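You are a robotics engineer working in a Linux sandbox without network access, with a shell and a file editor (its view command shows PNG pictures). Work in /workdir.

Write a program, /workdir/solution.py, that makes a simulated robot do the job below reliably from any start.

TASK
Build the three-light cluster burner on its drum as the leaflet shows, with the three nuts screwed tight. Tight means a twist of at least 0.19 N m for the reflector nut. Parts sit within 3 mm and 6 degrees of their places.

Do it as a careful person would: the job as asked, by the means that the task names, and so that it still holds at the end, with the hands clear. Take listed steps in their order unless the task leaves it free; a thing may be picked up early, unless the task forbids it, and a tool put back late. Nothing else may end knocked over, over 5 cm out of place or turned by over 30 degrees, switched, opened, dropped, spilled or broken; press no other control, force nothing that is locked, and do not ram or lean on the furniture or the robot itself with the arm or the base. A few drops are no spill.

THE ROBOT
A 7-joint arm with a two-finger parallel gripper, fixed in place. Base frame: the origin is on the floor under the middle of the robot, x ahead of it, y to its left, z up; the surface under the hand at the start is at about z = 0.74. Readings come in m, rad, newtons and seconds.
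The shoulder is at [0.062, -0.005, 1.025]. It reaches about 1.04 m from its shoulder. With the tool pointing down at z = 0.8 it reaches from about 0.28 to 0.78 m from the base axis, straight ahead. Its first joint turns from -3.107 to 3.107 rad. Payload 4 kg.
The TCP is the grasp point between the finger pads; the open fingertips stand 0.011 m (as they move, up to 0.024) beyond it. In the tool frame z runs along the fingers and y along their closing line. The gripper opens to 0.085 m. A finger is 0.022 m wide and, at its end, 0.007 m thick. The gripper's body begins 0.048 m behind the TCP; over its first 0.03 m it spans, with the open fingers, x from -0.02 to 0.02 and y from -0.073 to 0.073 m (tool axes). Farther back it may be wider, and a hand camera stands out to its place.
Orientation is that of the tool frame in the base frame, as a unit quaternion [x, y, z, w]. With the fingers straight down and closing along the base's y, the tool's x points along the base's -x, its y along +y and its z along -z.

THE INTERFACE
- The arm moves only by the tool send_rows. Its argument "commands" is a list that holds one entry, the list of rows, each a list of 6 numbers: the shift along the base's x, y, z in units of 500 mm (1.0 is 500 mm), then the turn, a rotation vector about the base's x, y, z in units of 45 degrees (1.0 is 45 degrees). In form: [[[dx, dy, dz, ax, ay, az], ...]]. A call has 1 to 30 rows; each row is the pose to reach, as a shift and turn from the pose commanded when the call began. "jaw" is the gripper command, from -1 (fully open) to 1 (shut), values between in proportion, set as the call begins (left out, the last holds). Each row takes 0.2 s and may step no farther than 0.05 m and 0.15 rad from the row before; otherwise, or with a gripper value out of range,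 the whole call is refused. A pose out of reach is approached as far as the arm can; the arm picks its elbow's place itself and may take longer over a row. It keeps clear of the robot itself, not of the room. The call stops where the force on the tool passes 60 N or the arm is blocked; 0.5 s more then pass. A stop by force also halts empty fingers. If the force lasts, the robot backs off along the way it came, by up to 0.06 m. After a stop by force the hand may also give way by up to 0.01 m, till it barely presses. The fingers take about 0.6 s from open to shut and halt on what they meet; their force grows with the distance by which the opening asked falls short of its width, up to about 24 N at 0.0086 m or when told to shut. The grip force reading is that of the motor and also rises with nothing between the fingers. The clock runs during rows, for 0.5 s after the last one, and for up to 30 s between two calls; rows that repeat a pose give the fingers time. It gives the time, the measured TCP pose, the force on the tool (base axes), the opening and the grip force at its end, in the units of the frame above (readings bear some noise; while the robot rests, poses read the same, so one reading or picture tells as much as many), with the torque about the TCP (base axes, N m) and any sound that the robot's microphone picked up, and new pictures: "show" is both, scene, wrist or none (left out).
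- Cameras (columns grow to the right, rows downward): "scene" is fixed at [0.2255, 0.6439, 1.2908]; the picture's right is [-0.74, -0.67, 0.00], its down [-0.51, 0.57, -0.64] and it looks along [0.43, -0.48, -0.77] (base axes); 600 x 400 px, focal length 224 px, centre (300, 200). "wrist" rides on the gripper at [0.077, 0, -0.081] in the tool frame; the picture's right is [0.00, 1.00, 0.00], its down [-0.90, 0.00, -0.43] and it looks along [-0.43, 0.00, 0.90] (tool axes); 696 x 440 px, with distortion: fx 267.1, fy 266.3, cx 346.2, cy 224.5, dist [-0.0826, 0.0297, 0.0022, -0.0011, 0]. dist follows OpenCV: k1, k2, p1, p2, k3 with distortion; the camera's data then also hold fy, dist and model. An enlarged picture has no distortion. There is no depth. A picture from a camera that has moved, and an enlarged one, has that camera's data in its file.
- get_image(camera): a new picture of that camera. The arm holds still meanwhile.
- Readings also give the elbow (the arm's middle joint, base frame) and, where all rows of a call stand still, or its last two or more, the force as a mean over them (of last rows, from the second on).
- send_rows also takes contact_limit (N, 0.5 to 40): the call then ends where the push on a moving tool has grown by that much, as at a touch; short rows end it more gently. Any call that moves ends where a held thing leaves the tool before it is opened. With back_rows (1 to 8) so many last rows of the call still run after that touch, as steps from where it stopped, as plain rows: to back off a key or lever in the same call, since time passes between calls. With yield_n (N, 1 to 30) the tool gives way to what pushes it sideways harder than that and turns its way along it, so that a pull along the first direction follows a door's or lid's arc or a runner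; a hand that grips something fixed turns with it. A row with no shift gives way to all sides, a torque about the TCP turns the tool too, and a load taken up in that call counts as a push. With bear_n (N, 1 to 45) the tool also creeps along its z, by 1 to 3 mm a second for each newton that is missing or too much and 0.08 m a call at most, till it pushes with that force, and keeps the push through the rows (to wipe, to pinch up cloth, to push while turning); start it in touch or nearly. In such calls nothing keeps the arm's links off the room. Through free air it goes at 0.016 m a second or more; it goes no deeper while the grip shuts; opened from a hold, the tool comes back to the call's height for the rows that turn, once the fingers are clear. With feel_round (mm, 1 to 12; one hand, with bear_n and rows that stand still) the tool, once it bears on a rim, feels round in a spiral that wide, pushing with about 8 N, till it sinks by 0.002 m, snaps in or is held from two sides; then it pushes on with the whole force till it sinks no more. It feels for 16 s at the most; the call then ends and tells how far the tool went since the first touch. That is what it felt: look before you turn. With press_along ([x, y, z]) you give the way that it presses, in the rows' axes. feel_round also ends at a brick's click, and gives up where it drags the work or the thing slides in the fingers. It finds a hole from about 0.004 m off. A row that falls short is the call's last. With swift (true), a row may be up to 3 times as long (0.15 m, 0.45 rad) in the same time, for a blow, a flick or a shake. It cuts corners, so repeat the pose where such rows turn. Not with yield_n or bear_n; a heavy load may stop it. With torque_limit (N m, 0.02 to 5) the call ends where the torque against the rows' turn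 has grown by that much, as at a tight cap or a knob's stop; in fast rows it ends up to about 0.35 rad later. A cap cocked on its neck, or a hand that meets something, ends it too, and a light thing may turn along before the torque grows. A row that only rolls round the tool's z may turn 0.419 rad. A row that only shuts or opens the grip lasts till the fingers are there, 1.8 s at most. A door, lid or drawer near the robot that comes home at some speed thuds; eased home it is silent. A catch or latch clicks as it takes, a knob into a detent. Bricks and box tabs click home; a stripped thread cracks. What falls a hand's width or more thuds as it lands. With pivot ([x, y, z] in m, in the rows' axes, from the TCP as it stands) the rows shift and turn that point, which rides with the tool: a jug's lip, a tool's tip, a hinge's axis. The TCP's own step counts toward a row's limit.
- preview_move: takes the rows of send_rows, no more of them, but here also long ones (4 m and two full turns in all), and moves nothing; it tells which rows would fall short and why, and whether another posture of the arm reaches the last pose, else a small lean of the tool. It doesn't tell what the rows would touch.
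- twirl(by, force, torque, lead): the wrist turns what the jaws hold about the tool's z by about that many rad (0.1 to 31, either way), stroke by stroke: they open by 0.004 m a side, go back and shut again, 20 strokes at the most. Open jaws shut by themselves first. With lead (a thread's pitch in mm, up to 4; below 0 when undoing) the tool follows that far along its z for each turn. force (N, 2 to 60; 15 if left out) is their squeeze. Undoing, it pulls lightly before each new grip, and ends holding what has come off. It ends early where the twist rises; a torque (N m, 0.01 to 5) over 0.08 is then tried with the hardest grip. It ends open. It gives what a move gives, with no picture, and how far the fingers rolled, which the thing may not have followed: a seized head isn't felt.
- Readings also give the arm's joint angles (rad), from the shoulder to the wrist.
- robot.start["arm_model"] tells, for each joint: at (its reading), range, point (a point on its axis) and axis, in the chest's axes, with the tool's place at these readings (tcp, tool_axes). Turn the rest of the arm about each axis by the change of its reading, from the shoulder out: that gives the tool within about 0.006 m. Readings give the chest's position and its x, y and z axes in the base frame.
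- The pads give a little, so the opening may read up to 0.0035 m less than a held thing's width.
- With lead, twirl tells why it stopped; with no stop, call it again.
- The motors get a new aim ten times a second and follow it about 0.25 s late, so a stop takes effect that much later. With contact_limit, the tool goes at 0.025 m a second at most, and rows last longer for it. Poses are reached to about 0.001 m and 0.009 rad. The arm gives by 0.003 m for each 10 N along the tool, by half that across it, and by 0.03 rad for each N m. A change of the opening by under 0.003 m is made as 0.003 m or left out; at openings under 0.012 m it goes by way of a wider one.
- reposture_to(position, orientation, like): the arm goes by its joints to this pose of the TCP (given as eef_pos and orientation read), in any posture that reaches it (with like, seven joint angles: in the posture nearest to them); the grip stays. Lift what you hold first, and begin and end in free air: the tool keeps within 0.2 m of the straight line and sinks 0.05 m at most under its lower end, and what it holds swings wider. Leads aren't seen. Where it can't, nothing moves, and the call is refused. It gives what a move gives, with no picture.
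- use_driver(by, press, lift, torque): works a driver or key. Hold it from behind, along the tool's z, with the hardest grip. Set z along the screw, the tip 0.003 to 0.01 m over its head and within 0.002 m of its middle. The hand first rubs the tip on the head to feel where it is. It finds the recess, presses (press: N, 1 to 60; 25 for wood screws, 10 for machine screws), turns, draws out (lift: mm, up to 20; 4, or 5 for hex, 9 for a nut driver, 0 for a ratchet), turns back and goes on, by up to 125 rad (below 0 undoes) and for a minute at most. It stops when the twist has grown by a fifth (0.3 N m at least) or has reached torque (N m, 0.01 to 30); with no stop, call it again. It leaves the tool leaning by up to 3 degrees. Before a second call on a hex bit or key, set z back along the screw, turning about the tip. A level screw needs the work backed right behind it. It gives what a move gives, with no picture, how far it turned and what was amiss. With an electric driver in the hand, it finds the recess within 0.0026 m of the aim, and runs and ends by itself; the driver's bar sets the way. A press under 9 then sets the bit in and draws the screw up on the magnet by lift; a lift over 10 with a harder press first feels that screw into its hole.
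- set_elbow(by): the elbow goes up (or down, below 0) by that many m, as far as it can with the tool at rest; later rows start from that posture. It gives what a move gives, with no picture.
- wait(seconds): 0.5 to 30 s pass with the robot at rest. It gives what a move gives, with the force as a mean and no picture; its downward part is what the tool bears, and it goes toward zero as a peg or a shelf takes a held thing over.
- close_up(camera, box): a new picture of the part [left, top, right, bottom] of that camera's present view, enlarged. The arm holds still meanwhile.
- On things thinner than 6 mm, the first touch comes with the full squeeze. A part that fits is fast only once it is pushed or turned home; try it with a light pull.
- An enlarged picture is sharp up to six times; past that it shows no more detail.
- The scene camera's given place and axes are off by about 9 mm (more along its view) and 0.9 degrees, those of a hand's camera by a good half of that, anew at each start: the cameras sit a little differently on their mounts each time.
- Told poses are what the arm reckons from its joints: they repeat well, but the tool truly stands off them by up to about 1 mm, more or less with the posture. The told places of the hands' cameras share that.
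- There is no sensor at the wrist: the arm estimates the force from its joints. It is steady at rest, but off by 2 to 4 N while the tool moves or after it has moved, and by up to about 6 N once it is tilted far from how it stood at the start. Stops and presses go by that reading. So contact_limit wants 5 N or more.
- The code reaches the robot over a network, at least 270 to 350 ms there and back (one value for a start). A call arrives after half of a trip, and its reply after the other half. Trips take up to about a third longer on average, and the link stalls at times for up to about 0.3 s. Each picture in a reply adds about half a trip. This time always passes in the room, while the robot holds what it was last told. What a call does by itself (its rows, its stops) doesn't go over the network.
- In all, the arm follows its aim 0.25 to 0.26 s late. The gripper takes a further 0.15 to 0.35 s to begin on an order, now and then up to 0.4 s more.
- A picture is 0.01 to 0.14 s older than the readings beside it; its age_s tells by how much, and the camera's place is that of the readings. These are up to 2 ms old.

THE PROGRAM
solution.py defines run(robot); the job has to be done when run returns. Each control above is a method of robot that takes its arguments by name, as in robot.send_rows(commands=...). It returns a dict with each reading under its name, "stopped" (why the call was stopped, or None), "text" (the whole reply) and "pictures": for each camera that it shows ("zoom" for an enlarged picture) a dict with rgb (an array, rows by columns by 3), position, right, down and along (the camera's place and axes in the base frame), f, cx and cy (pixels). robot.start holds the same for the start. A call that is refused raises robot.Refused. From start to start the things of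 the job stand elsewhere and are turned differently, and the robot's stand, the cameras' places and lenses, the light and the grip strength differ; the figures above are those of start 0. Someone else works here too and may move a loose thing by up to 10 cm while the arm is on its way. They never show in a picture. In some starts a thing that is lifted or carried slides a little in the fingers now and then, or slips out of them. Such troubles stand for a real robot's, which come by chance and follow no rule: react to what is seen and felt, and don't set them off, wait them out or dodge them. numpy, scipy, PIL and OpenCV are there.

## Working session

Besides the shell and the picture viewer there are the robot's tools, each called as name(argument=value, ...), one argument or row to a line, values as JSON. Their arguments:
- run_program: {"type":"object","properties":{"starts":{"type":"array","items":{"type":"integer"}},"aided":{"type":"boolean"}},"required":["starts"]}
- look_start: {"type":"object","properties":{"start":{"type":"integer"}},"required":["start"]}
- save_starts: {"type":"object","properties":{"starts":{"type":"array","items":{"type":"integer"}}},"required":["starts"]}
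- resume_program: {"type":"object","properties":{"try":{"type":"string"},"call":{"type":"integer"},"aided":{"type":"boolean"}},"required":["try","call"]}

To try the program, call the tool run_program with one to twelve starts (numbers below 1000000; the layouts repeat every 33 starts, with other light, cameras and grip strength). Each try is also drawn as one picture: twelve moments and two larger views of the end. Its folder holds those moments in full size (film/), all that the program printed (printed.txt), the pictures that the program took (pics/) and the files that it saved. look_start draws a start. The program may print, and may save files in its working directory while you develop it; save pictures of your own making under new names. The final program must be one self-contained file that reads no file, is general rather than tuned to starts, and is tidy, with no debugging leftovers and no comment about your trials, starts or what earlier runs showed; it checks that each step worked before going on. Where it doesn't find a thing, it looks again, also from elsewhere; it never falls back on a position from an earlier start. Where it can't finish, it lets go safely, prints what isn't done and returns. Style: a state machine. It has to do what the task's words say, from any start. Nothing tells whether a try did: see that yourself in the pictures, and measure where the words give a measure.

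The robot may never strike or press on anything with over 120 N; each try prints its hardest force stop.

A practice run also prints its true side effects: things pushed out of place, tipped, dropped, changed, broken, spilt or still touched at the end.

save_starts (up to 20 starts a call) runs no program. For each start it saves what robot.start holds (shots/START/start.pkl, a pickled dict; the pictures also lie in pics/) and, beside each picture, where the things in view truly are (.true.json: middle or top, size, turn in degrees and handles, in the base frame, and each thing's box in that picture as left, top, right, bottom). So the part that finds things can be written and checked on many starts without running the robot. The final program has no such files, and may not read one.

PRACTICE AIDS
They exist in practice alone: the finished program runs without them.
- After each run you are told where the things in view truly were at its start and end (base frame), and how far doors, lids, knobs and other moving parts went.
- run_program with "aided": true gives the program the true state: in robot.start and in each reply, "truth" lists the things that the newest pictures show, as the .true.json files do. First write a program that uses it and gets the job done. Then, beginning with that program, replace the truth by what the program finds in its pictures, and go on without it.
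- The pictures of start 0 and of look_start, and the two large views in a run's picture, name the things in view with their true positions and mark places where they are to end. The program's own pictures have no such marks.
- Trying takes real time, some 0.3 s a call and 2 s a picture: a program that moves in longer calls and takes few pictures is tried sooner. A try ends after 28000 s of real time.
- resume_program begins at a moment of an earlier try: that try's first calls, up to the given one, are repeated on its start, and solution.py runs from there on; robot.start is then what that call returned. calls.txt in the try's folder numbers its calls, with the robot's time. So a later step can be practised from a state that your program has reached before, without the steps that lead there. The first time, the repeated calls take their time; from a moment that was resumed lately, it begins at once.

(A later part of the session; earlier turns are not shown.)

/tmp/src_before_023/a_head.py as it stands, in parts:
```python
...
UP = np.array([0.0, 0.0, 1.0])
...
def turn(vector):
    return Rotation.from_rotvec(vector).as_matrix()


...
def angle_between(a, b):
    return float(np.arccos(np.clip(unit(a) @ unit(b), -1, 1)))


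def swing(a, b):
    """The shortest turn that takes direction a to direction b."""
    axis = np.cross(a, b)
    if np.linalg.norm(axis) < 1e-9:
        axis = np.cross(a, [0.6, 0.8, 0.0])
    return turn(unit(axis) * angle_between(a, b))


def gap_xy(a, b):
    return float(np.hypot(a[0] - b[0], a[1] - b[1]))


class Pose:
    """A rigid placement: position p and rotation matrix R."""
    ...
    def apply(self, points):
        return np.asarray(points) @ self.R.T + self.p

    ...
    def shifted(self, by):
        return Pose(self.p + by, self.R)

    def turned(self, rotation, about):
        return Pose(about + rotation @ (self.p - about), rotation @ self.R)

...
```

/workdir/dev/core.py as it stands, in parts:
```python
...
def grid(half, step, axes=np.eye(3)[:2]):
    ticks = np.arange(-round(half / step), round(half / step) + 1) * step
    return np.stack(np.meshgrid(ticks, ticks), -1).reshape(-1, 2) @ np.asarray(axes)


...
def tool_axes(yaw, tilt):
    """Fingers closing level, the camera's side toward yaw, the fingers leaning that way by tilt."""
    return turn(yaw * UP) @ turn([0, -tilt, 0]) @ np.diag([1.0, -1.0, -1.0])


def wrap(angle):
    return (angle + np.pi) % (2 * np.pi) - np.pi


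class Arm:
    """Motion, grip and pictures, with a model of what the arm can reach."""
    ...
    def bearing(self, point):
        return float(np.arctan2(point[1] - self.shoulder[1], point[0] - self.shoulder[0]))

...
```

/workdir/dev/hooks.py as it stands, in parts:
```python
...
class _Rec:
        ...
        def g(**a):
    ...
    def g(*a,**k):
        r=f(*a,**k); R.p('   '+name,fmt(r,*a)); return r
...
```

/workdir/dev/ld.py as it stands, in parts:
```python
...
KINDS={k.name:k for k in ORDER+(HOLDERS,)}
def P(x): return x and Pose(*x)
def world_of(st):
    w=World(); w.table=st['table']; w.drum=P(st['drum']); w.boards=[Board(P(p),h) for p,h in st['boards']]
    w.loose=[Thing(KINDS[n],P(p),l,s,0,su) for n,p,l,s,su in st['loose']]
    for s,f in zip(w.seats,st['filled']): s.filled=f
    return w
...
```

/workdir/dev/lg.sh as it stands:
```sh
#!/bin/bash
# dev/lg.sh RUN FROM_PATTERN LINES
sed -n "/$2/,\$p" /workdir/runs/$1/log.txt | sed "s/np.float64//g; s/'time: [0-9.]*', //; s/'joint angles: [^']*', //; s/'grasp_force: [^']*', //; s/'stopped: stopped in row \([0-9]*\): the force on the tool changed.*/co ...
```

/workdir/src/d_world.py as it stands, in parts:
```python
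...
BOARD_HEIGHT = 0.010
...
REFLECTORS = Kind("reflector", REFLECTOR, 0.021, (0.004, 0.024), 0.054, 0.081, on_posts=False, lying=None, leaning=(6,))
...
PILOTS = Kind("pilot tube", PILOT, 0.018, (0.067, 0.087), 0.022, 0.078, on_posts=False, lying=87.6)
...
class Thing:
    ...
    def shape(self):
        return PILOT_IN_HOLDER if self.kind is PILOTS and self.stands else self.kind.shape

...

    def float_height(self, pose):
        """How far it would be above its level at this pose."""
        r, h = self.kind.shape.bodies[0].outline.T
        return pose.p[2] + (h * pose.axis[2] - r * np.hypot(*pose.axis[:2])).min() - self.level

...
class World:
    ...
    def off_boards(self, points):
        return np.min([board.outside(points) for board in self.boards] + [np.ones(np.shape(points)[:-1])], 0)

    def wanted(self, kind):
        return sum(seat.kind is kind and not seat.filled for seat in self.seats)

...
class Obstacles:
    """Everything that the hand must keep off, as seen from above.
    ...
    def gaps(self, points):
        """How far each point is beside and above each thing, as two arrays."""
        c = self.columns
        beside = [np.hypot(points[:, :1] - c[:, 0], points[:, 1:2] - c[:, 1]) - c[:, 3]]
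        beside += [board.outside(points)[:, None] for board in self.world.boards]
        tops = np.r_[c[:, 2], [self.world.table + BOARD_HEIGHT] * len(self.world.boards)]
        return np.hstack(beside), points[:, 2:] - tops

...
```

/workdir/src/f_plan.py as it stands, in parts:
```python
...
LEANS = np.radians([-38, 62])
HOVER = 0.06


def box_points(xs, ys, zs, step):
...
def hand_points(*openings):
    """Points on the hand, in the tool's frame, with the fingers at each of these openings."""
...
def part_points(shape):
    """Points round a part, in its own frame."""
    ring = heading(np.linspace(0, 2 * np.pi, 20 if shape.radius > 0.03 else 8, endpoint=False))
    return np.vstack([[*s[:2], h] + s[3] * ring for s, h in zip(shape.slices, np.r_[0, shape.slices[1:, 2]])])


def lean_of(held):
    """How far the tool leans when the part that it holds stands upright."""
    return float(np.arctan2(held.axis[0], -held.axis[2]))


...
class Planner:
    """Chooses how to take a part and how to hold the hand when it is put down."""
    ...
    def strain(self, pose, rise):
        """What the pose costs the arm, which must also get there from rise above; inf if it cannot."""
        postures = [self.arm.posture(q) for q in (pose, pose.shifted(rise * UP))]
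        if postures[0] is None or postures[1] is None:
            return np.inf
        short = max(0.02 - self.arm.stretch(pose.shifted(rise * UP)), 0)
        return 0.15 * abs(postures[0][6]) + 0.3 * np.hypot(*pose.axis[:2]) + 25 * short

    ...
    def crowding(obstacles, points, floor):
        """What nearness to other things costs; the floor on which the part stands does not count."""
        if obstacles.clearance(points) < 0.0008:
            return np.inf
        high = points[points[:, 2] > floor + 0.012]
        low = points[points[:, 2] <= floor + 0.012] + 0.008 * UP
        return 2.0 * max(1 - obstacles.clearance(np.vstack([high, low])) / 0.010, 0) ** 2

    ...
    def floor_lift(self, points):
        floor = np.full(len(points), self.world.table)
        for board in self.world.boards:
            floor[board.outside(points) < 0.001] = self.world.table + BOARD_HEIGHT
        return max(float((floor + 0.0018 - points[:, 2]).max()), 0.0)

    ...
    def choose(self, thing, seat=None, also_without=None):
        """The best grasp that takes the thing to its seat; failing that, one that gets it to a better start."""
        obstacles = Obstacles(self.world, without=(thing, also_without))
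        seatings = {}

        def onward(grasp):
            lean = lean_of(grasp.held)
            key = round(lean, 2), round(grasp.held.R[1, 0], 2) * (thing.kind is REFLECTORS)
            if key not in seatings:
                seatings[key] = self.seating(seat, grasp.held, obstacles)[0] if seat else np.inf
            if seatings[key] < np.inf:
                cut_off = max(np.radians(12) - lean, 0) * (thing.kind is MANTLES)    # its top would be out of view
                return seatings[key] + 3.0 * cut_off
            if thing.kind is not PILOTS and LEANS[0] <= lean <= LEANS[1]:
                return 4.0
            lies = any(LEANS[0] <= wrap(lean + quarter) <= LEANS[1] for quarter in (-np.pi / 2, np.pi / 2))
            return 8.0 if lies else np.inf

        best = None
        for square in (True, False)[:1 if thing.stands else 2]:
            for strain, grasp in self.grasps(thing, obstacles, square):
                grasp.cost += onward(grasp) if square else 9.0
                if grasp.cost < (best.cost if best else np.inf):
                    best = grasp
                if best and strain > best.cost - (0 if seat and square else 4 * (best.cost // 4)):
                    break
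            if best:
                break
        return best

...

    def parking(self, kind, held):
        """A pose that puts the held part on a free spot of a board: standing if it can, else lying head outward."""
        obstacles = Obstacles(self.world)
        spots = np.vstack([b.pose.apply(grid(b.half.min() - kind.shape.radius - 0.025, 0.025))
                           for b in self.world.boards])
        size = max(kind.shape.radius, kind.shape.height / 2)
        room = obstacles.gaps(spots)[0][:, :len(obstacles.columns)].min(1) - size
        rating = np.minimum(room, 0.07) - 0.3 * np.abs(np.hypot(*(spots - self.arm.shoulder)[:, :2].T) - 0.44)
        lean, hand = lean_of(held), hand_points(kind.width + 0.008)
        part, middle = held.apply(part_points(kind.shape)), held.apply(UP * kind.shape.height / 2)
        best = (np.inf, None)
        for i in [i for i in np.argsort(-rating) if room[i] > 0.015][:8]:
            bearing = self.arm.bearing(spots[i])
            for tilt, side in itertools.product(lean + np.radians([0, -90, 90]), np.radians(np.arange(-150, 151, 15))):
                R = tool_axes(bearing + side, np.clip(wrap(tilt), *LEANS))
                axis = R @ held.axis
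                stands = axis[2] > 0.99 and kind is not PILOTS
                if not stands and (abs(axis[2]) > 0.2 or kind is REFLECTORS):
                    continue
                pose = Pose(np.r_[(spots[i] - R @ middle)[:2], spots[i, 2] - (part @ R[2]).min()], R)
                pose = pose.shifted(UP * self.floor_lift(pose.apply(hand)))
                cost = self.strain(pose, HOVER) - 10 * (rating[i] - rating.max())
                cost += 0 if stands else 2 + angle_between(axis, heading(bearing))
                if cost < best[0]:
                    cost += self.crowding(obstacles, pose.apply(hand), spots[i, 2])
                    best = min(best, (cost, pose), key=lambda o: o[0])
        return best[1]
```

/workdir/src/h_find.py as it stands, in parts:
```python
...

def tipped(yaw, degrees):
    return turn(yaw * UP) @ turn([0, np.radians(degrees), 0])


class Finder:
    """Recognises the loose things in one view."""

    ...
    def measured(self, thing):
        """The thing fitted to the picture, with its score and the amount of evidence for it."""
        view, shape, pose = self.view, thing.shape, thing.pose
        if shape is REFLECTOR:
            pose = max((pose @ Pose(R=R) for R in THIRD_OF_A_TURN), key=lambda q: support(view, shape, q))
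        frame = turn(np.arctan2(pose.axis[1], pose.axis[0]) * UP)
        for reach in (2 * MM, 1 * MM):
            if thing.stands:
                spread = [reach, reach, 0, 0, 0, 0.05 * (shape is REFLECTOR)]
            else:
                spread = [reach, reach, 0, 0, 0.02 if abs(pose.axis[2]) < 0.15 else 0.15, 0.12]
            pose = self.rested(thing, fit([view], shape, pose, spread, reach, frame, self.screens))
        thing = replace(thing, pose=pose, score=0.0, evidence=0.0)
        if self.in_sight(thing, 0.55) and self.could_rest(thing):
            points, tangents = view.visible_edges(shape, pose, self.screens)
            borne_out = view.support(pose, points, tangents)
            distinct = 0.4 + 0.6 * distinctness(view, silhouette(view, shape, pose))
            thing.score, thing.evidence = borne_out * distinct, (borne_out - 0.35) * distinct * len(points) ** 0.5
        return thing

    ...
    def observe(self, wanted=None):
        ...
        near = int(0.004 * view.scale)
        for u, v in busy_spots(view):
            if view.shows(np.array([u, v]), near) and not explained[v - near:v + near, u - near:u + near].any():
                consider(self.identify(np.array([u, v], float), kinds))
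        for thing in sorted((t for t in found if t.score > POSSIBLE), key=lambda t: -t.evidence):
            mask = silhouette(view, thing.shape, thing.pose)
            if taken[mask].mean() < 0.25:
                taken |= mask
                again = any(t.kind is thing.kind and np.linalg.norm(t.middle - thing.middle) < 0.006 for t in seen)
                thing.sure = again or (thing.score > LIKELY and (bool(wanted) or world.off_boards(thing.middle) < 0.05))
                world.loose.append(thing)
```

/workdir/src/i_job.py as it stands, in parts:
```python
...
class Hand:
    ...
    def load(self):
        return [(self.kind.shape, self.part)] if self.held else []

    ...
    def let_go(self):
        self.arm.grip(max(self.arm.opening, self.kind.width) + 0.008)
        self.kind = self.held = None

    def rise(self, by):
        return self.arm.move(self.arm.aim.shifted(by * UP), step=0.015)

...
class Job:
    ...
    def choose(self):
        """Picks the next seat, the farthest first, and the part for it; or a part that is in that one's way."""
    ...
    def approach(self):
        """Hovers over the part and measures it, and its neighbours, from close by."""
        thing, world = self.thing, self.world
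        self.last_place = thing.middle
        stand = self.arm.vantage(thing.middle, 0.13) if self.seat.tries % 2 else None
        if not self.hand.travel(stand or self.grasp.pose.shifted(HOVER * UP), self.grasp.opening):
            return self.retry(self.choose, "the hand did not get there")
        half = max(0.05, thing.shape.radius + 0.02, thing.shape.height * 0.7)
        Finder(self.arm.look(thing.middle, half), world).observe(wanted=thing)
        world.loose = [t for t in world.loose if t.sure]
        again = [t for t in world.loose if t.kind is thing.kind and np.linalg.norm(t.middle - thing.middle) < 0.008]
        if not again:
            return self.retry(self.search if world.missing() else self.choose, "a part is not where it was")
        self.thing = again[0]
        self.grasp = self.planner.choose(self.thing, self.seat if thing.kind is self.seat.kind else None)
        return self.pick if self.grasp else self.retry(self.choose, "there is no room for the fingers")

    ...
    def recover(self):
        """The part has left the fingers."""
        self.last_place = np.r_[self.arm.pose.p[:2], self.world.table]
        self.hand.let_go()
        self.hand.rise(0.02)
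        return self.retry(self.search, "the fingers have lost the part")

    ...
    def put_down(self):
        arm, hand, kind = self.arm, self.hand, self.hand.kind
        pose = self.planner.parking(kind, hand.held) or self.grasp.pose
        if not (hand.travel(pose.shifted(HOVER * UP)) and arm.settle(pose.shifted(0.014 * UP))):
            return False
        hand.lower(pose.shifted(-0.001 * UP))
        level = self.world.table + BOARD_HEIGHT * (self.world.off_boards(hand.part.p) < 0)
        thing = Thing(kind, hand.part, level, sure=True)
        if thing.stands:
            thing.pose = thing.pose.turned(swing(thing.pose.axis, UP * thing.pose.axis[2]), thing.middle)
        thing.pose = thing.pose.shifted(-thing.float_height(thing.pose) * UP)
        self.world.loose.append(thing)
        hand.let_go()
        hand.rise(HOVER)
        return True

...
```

```bash
cd /workdir; dev/lg.sh 027_start40 "^choose" 12 260; echo; tac runs/027_start48/log.txt | head -30 | tac | sed 's/np.float64//g' | cut -c1-200; echo; grep -A12 "^approach" runs/027_start48/log.txt | sed 's/np.float64//g' | grep -v "call\|^--" | sed -n 24,46p | cut -c1-200
```

```text
choose n 43 t78 [0.7, 0.6, -0.0, 1.4, -0.1, 1.1, -1.6] 
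   observe 1s gone 1 [('nozzle', [466, 174, 766], '', 0.75, '')] [0.0, -0.6, 0.0]
   lower {'step': 0.004} short 0.3 xy [0.7, -0.2] F [0.0, -0.4, 2.9]
   lower {} short 0.7 xy [-0.0, -0.2] F [-0.5, -1.3, 1.7]
   observe 3s gone 2 [('nut', [440, -4, 756], '', 0.7, ''), ('nozzle', [489, 117, 759], 'tilt94', 0.59, '?')] [-5.5, -3.1, -0.1]
   RETRY a part is not where it was
   lower {'step': 0.004} short -0.6 xy [-0.4, 0.6] F [0.8, 0.2, 2.0]

approach n 327 t665  
   observe 3s gone 1 [('nozzle', [596, 146, 759], 'tilt94', 0.64, '')] [0.8, 0.4, 0.0]
pick n 329 t667 [0.3, 0.8, 0.1, 1.4, -0.1, 1.0, 0.1] nozzle at [595.7, 145.9, 758.9] lean 94 tilt 0 open 32 cost 8.0
   lower {'step': 0.004} short -0.2 xy [0.2, -0.2] F [-1.8, -1.7, 1.2]
carry n 336 t682  
park n 336 t682  
   locate_held ([-0.1, -0.1, 0.6], [-0.2, 0.5, -0.0], (0.5), 'open', 17.3)
   lower {} short 0.7 xy [-0.4, 0.3] F [0.0, -0.6, 3.4]
   RETRY a nozzle was put down for now
choose n 344 t696 [0.3, 0.7, 0.1, 1.5, -0.1, 0.9, 0.1] 
approach n 344 t696  
   observe 2s gone 1 [('nozzle', [595, 146, 759], 'tilt94', 0.59, '')] [0.3, 0.3, 0.1]
pick n 346 t698 [0.3, 0.5, 0.1, 1.9, -0.1, 0.6, 0.1] nozzle at [594.8, 145.5, 759.0] lean 94 tilt 0 open 32 cost 8.0
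   lower {'step': 0.004} short 0.1 xy [-0.2, -0.1] F [-0.7, -1.0, 1.6]
carry n 353 t712  
park n 353 t712  
   locate_held ([0.2, -0.0, 0.5], [-0.2, 0.5, 0.0], (0.51), 'open', 17.3)
   lower {} short 0.8 xy [-0.1, 0.2] F [-0.4, -1.1, 1.8]
   RETRY a nozzle was put down for now
choose n 360 t725 [0.3, 0.7, 0.1, 1.5, -0.1, 0.9, 0.1] 
approach n 360 t725  
   observe 3s gone 1 [('nozzle', [595, 146, 759], 'tilt94', 0.65, '')] [0.4, 0.6, 0.0]
pick n 362 t726 [0.3, 0.8, 0.1, 1.4, -0.1, 1.0, 0.1] nozzle at [595.3, 145.8, 759.0] lean 94 tilt 0 open 32 cost 8.0
   lower {'step': 0.004} short 0.1 xy [0.2, 0.3] F [0.5, -0.7, 1.1]
carry n 369 t742  
park n 369 t742  
   locate_held ([0.3, 0.0, 0.3], [-0.8, 0.4, 0.0], (0.51), 'open', 17.3)
   lower {} short 1.0 xy [0.4, -0.3] F [0.2, -1.7, 2.6]
   RETRY a nozzle was put down for now
withdraw n 377 t756  

approach n 111 t263  
   observe 2s gone 1 [('nozzle', [440, 211, 766], '', 0.74, '')] [0.1, 0.2, 0.0]
pick n 113 t267 [0.4, 0.6, -0.1, 1.8, 0.1, 0.7, 0.5] nozzle at [439.7, 210.6, 765.9] lean -0 tilt 0 open 32 cost 0.1
   lower {'step': 0.004} short -0.5 xy [-0.5, -0.1] F [-0.2, -0.4, 1.0]
carry n 120 t282  
   locate_held ([-0.5, -0.1, 0.4], [-0.0, 0.6, 0.0], (0.57), 'open', 17.7)
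   locate_burner ([-0.1, 0.4, 0.0], -0.1, 0.76)
insert n 122 t285 [0.8, 0.8, 0.0, 1.3, -0.0, 1.1, -0.1] 
   lower {} short 2.4 xy [0.0, -0.5] F [-1.0, -2.1, 4.5]
step_back n 128 t297  
check n 129 t299  
   locate_burner ([0.1, -0.2, 0.0], -0.1, 0.75)
   height_on_seat (-0.2, 0.62)
approach n 130 t299  
   observe 4s gone 3 [('nut', [497, 213, 756], '', 0.66, ''), ('nut', [491, 131, 756], '', 0.57, ''), ('nozzle', [569, 172, 759], 'tilt94', 0.53, '')] [-1.1, 1.6, 0.0]
pick n 132 t303 [0.3, 1.3, 0.1, 0.5, -0.1, 2.0, 0.0] nozzle at [569.1, 171.5, 759.0] lean 94 tilt 0 open 32 cost 8.0
   lower {'step': 0.004} short -0.2 xy [-0.1, 0.2] F [-0.6, -1.0, -0.9]
carry n 139 t320  
park n 139 t320  
   locate_held ([0.1, -0.1, 0.3], [1.6, 0.6, -0.1], (0.53), 'open', 17.3)
   lower {} short 0.6 xy [0.1, 0.7] F [-0.3, -0.8, 4.7]
   RETRY a nozzle was put down for now
choose n 147 t334 [0.3, 0.7, 0.1, 1.5, -0.1, 0.9, 0.1] 
```

```bash
cd /workdir; python - <<'EOF'
def sub(p,*pairs):
    s=open(p).read()
    for a,b in pairs:
        assert s.count(a)==1,(p,a,s.count(a))
        s=s.replace(a,b)
    open(p,'w').write(s)
s=open('src/f_plan.py').read()
old=s[s.index('    def parking(self'):]
new='''    def lying_strain(self, point, axis):
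        """What it costs the arm to take a part that lies there, with a lean at which it can be stood up."""
        yaw = np.arctan2(axis[1], axis[0])
        ways = tool_axes(yaw, LEANS[0]), tool_axes(yaw + np.pi, LEANS[1])
        return min(self.strain(Pose(point, R), HOVER) for R in ways)

    def gets_on(self, thing):
        """Whether a part left like this can be taken to its seat next or, if it lies, at least be stood up."""
        grasp = self.choose(thing, next(s for s in self.world.seats if s.kind is thing.kind and not s.filled))
        return bool(grasp) and grasp.cost < (STAND_UP if thing.stands else LAY_DOWN)

    def parking(self, kind, held):
        """A pose that puts the held part on a free spot of a board: standing if it can, else lying."""
        obstacles = Obstacles(self.world)
        spots = np.vstack([b.pose.apply(grid(b.half.min() - kind.shape.radius - 0.025, 0.025))
                           for b in self.world.boards] + [np.zeros((0, 3))])
        size = max(kind.shape.radius, kind.shape.height / 2)
        room = obstacles.gaps(spots)[0][:, :len(obstacles.columns)].min(1) - size
        rating = np.minimum(room, 0.07) - 0.3 * np.abs(np.hypot(*(spots - self.arm.shoulder)[:, :2].T) - 0.44)
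        lean, hand = lean_of(held), hand_points(kind.width + 0.008)
        part, middle = held.apply(part_points(kind.shape)), held.apply(UP * kind.shape.height / 2)
        options = []
        for i in [i for i in np.argsort(-rating) if room[i] > 0.015][:10]:
            for tilt, side in itertools.product(lean + np.radians([0, -90, 90]), np.radians(np.arange(-150, 151, 15))):
                R = tool_axes(self.arm.bearing(spots[i]) + side, np.clip(wrap(tilt), *LEANS))
                axis = R @ held.axis
                stands = axis[2] > 0.99 and kind is not PILOTS
                if not stands and (abs(axis[2]) > 0.2 or kind is REFLECTORS):
                    continue
                pose = Pose(np.r_[(spots[i] - R @ middle)[:2], spots[i, 2] - (part @ R[2]).min()], R)
                pose = pose.shifted(UP * self.floor_lift(pose.apply(hand)))
                cost = self.strain(pose, HOVER) - 10 * rating[i]
                cost += 0 if stands else 2 + min(self.lying_strain(spots[i], axis), 3)
                if cost < np.inf:
                    options.append((cost + self.crowding(obstacles, pose.apply(hand), spots[i, 2]), pose))
        poses = [pose for cost, pose in sorted(options, key=lambda o: o[0]) if cost < np.inf][:40]
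        useful = (pose for pose in poses if self.gets_on(self.world.left_at(kind, pose @ held)))
        return next(itertools.chain(useful, poses), None)


'''
open('src/f_plan.py','w').write(s.replace(old,new))
sub('src/f_plan.py',('HOVER = 0.06\n','HOVER = 0.06\nSTAND_UP, LAY_DOWN = 4.0, 8.0   # the cost of a grasp that only serves for that, before the part is taken anew\n'),
('                return 4.0\n','                return STAND_UP\n'),('return 8.0 if lies','return LAY_DOWN if lies'),
('onward(grasp) if square else 9.0','onward(grasp) if square else LAY_DOWN + 1'),
('4 * (best.cost // 4)','STAND_UP * (best.cost // STAND_UP)'))
sub('src/d_world.py',('''    def wanted(self, kind):''','''    def left_at(self, kind, pose):
        """The thing that a part is once it has been let go at this pose."""
        thing = Thing(kind, pose, sure=True)
        thing.level = self.table + BOARD_HEIGHT * (self.off_boards(thing.middle) < 0)
        if thing.stands:
            pose = pose.turned(swing(pose.axis, UP * pose.axis[2]), thing.middle)
        elif kind.lying:
            pose = pose.turned(swing(pose.axis, tipped(np.arctan2(pose.axis[1], pose.axis[0]), kind.lying)[:, 2]), thing.middle)
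        return replace(thing, pose=pose.shifted(-thing.float_height(pose) * UP))

    def wanted(self, kind):'''))
sub('src/h_find.py',('''def tipped(yaw, degrees):
    return turn(yaw * UP) @ turn([0, np.radians(degrees), 0])


''',''),
('''                again = any(t.kind is thing.kind and np.linalg.norm(t.middle - thing.middle) < 0.006 for t in seen)
''','''                again = any(t.is_like(thing) for t in seen)
'''))
sub('src/a_head.py',('''def gap_xy(a, b):''','''def tipped(yaw, degrees):
    """The turn that tips the vertical over toward yaw."""
    return turn(yaw * UP) @ turn([0, np.radians(degrees), 0])


def gap_xy(a, b):'''))
sub('src/d_world.py',('''    def float_height(self, pose):''','''    def is_like(self, other):
        """Whether the other can be this thing seen again; one that is known to be there may have rolled a little."""
        return other.kind is self.kind and np.linalg.norm(other.middle - self.middle) < (0.014 if self.sure else 0.006)

    def float_height(self, pose):'''))
s=open('src/i_job.py').read()
old=s[s.index("        level = self.world.table + BOARD_HEIGHT * (self.world.off_boards(hand.part.p)"):s.index("        hand.let_go()\n        hand.rise(HOVER)\n        return True")]
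sub('src/i_job.py',(old,'        self.world.loose.append(self.world.left_at(kind, hand.part))\n'),
('''        again = [t for t in world.loose if t.kind is thing.kind and np.linalg.norm(t.middle - thing.middle) < 0.008]
''','''        again = [t for t in world.loose if thing.is_like(t)]
'''))
sub('src/d_world.py',('''        if thing.stands:
            pose = pose.turned(swing(pose.axis, UP * pose.axis[2]), thing.middle)
        elif kind.lying:
            pose = pose.turned(swing(pose.axis, tipped(np.arctan2(pose.axis[1], pose.axis[0]), kind.lying)[:, 2]), thing.middle)
''','''        tilt = np.degrees(angle_between(pose.axis, UP))
        tilt = min((0, kind.lying or 0, 180), key=lambda rest: abs(rest - tilt))
        pose = pose.turned(swing(pose.axis, tipped(np.arctan2(pose.axis[1], pose.axis[0]), tilt)[:, 2]), thing.middle)
'''))
EOF
dev/build.sh; cd dev; cat > n6.py <<'EOF'
from ld import *
import types,time
for run in sys.argv[1:]:
  s=pickle.load(open('/workdir/shots/%d/start.pkl'%(int(run.split('start')[1])%33),'rb')); arm=Arm(types.SimpleNamespace(start=s))
  for d in [d for d in load(run) if d['tag']=='park'][:3]:
    st=d['state']; w=world_of(st); pl=Planner(arm,w); k=KINDS[st['kind']]; h=P(st['held'])
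    t0=time.time(); q=pl.parking(k,h); t=w.left_at(k,q@h); g=pl.choose(t,next(s for s in w.seats if s.kind is k and not s.filled))
    print(run,d['n'],k.name,'lean %.0f'%np.degrees(lean_of(h)),'-> %.1fs'%(time.time()-t0),np.round(t.middle,3),'tilt %.0f'%np.degrees(angle_between(t.pose.axis,UP)),'dir %.0f'%np.degrees(wrap(np.arctan2(t.pose.axis[1],t.pose.axis[0])-arm.bearing(t.middle))),'| regrasp cost %.1f lean %.0f tilt %.0f'%(g.cost,np.degrees(lean_of(g.held)),np.degrees(np.arcsin(g.pose.R[2,0]))))
EOF
python n6.py 027_start48 027_start51 025_start19 025_start11 025_start24 021_start27 022_start28
```

```text
027_start48 86 nozzle lean 152 -> 1.0s [0.57  0.12  0.759] tilt 93 dir 15 | regrasp cost 0.6 lean 61 tilt -32
027_start48 140 nozzle lean 94 -> 0.8s [0.495 0.07  0.759] tilt 93 dir -0 | regrasp cost 0.5 lean 61 tilt -32
027_start48 157 nozzle lean 94 -> 0.8s [0.495 0.07  0.759] tilt 93 dir -0 | regrasp cost 0.5 lean 61 tilt -32
027_start51 89 nozzle lean 152 -> 1.2s [0.42  0.27  0.759] tilt 93 dir -120 | regrasp cost 0.6 lean 57 tilt -36
025_start19 324 mantle lean 99 -> 0.6s [0.495 0.07  0.763] tilt 96 dir -0 | regrasp cost 0.4 lean 60 tilt -36
025_start11 317 mantle lean -96 -> 0.7s [0.495 0.07  0.763] tilt 96 dir 135 | regrasp cost 0.5 lean 60 tilt -36
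025_start24 89 spacer sleeve lean -31 -> 1.3s [0.495 0.12  0.76 ] tilt 0 dir 38 | regrasp cost 0.1 lean 0 tilt 0
021_start27 91 pilot tube lean 54 -> 0.8s [0.577 0.072 0.758] tilt 88 dir 150 | regrasp cost 0.5 lean 56 tilt -32
022_start28 95 pilot tube lean 54 -> 0.7s [0.47  0.07  0.758] tilt 88 dir 135 | regrasp cost 0.4 lean 56 tilt -32
```

```bash
cd /workdir && ls && wc -l src/*.py && cat dev/mk.sh dev/build.sh dev/flip.py && ls -d runs/* | tail -5
```

```text
dev
m.png
m2.png
pics
runs
shots
solution.py
src
start0
tab.py
tmp
   96 src/a_head.py
  101 src/b_shapes.py
  230 src/c_vision.py
  162 src/d_world.py
  183 src/e_arm.py
  247 src/f_plan.py
   95 src/g_see.py
  208 src/h_find.py
  481 src/i_job.py
 1803 total
#!/bin/bash
# dev/mk.sh [extra python line] : solution.py with development hooks
cd /workdir; dev/build.sh; cat dev/core.py dev/hooks.py > solution.py; [ -n "$1" ] && echo "$1" >> solution.py; python -c "import solution"
#!/bin/bash
cd /workdir; cat src/[a-y]_*.py > dev/core.py
def _upend(j):
    w=j.world; w.seats.sort(key=lambda s: s.kind is not NOZZLES)
    seat=j.seat=w.seats[0]
    t=min((t for t in w.loose if t.kind is NOZZLES),key=lambda t:j.planner.choose(t,seat).cost)
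    for stage in range(2):
        j.thing=t; j.grasp=j.planner.choose(t,seat); j.approach()
        t=j.thing; print('stage',stage,'seen tilt',np.degrees(np.arccos(t.pose.axis[2])))
        t.pose=flipped(NOZZLES,t.pose); j.grasp=j.planner.choose(t,seat); j.pick(); j.put_down()
        t=w.loose[-1]
        if stage==0: t.pose=flipped(NOZZLES,t.pose)
    print('true',[(x['centre'],x['tilt']) for x in j.arm.robot.r.close_up(camera='wrist',box=[0,0,696,440])['truth'] if 'nozzle' in x['name']])
_done=[]
def STOP_AT(j,tag):
    if tag=='choose' and not _done: _done.append(1); _upend(j)
    return tag=='choose' and not j.world.wanted(NOZZLES)
runs/026_start48
runs/026_start51
runs/027_start40
runs/027_start48
runs/027_start51
```

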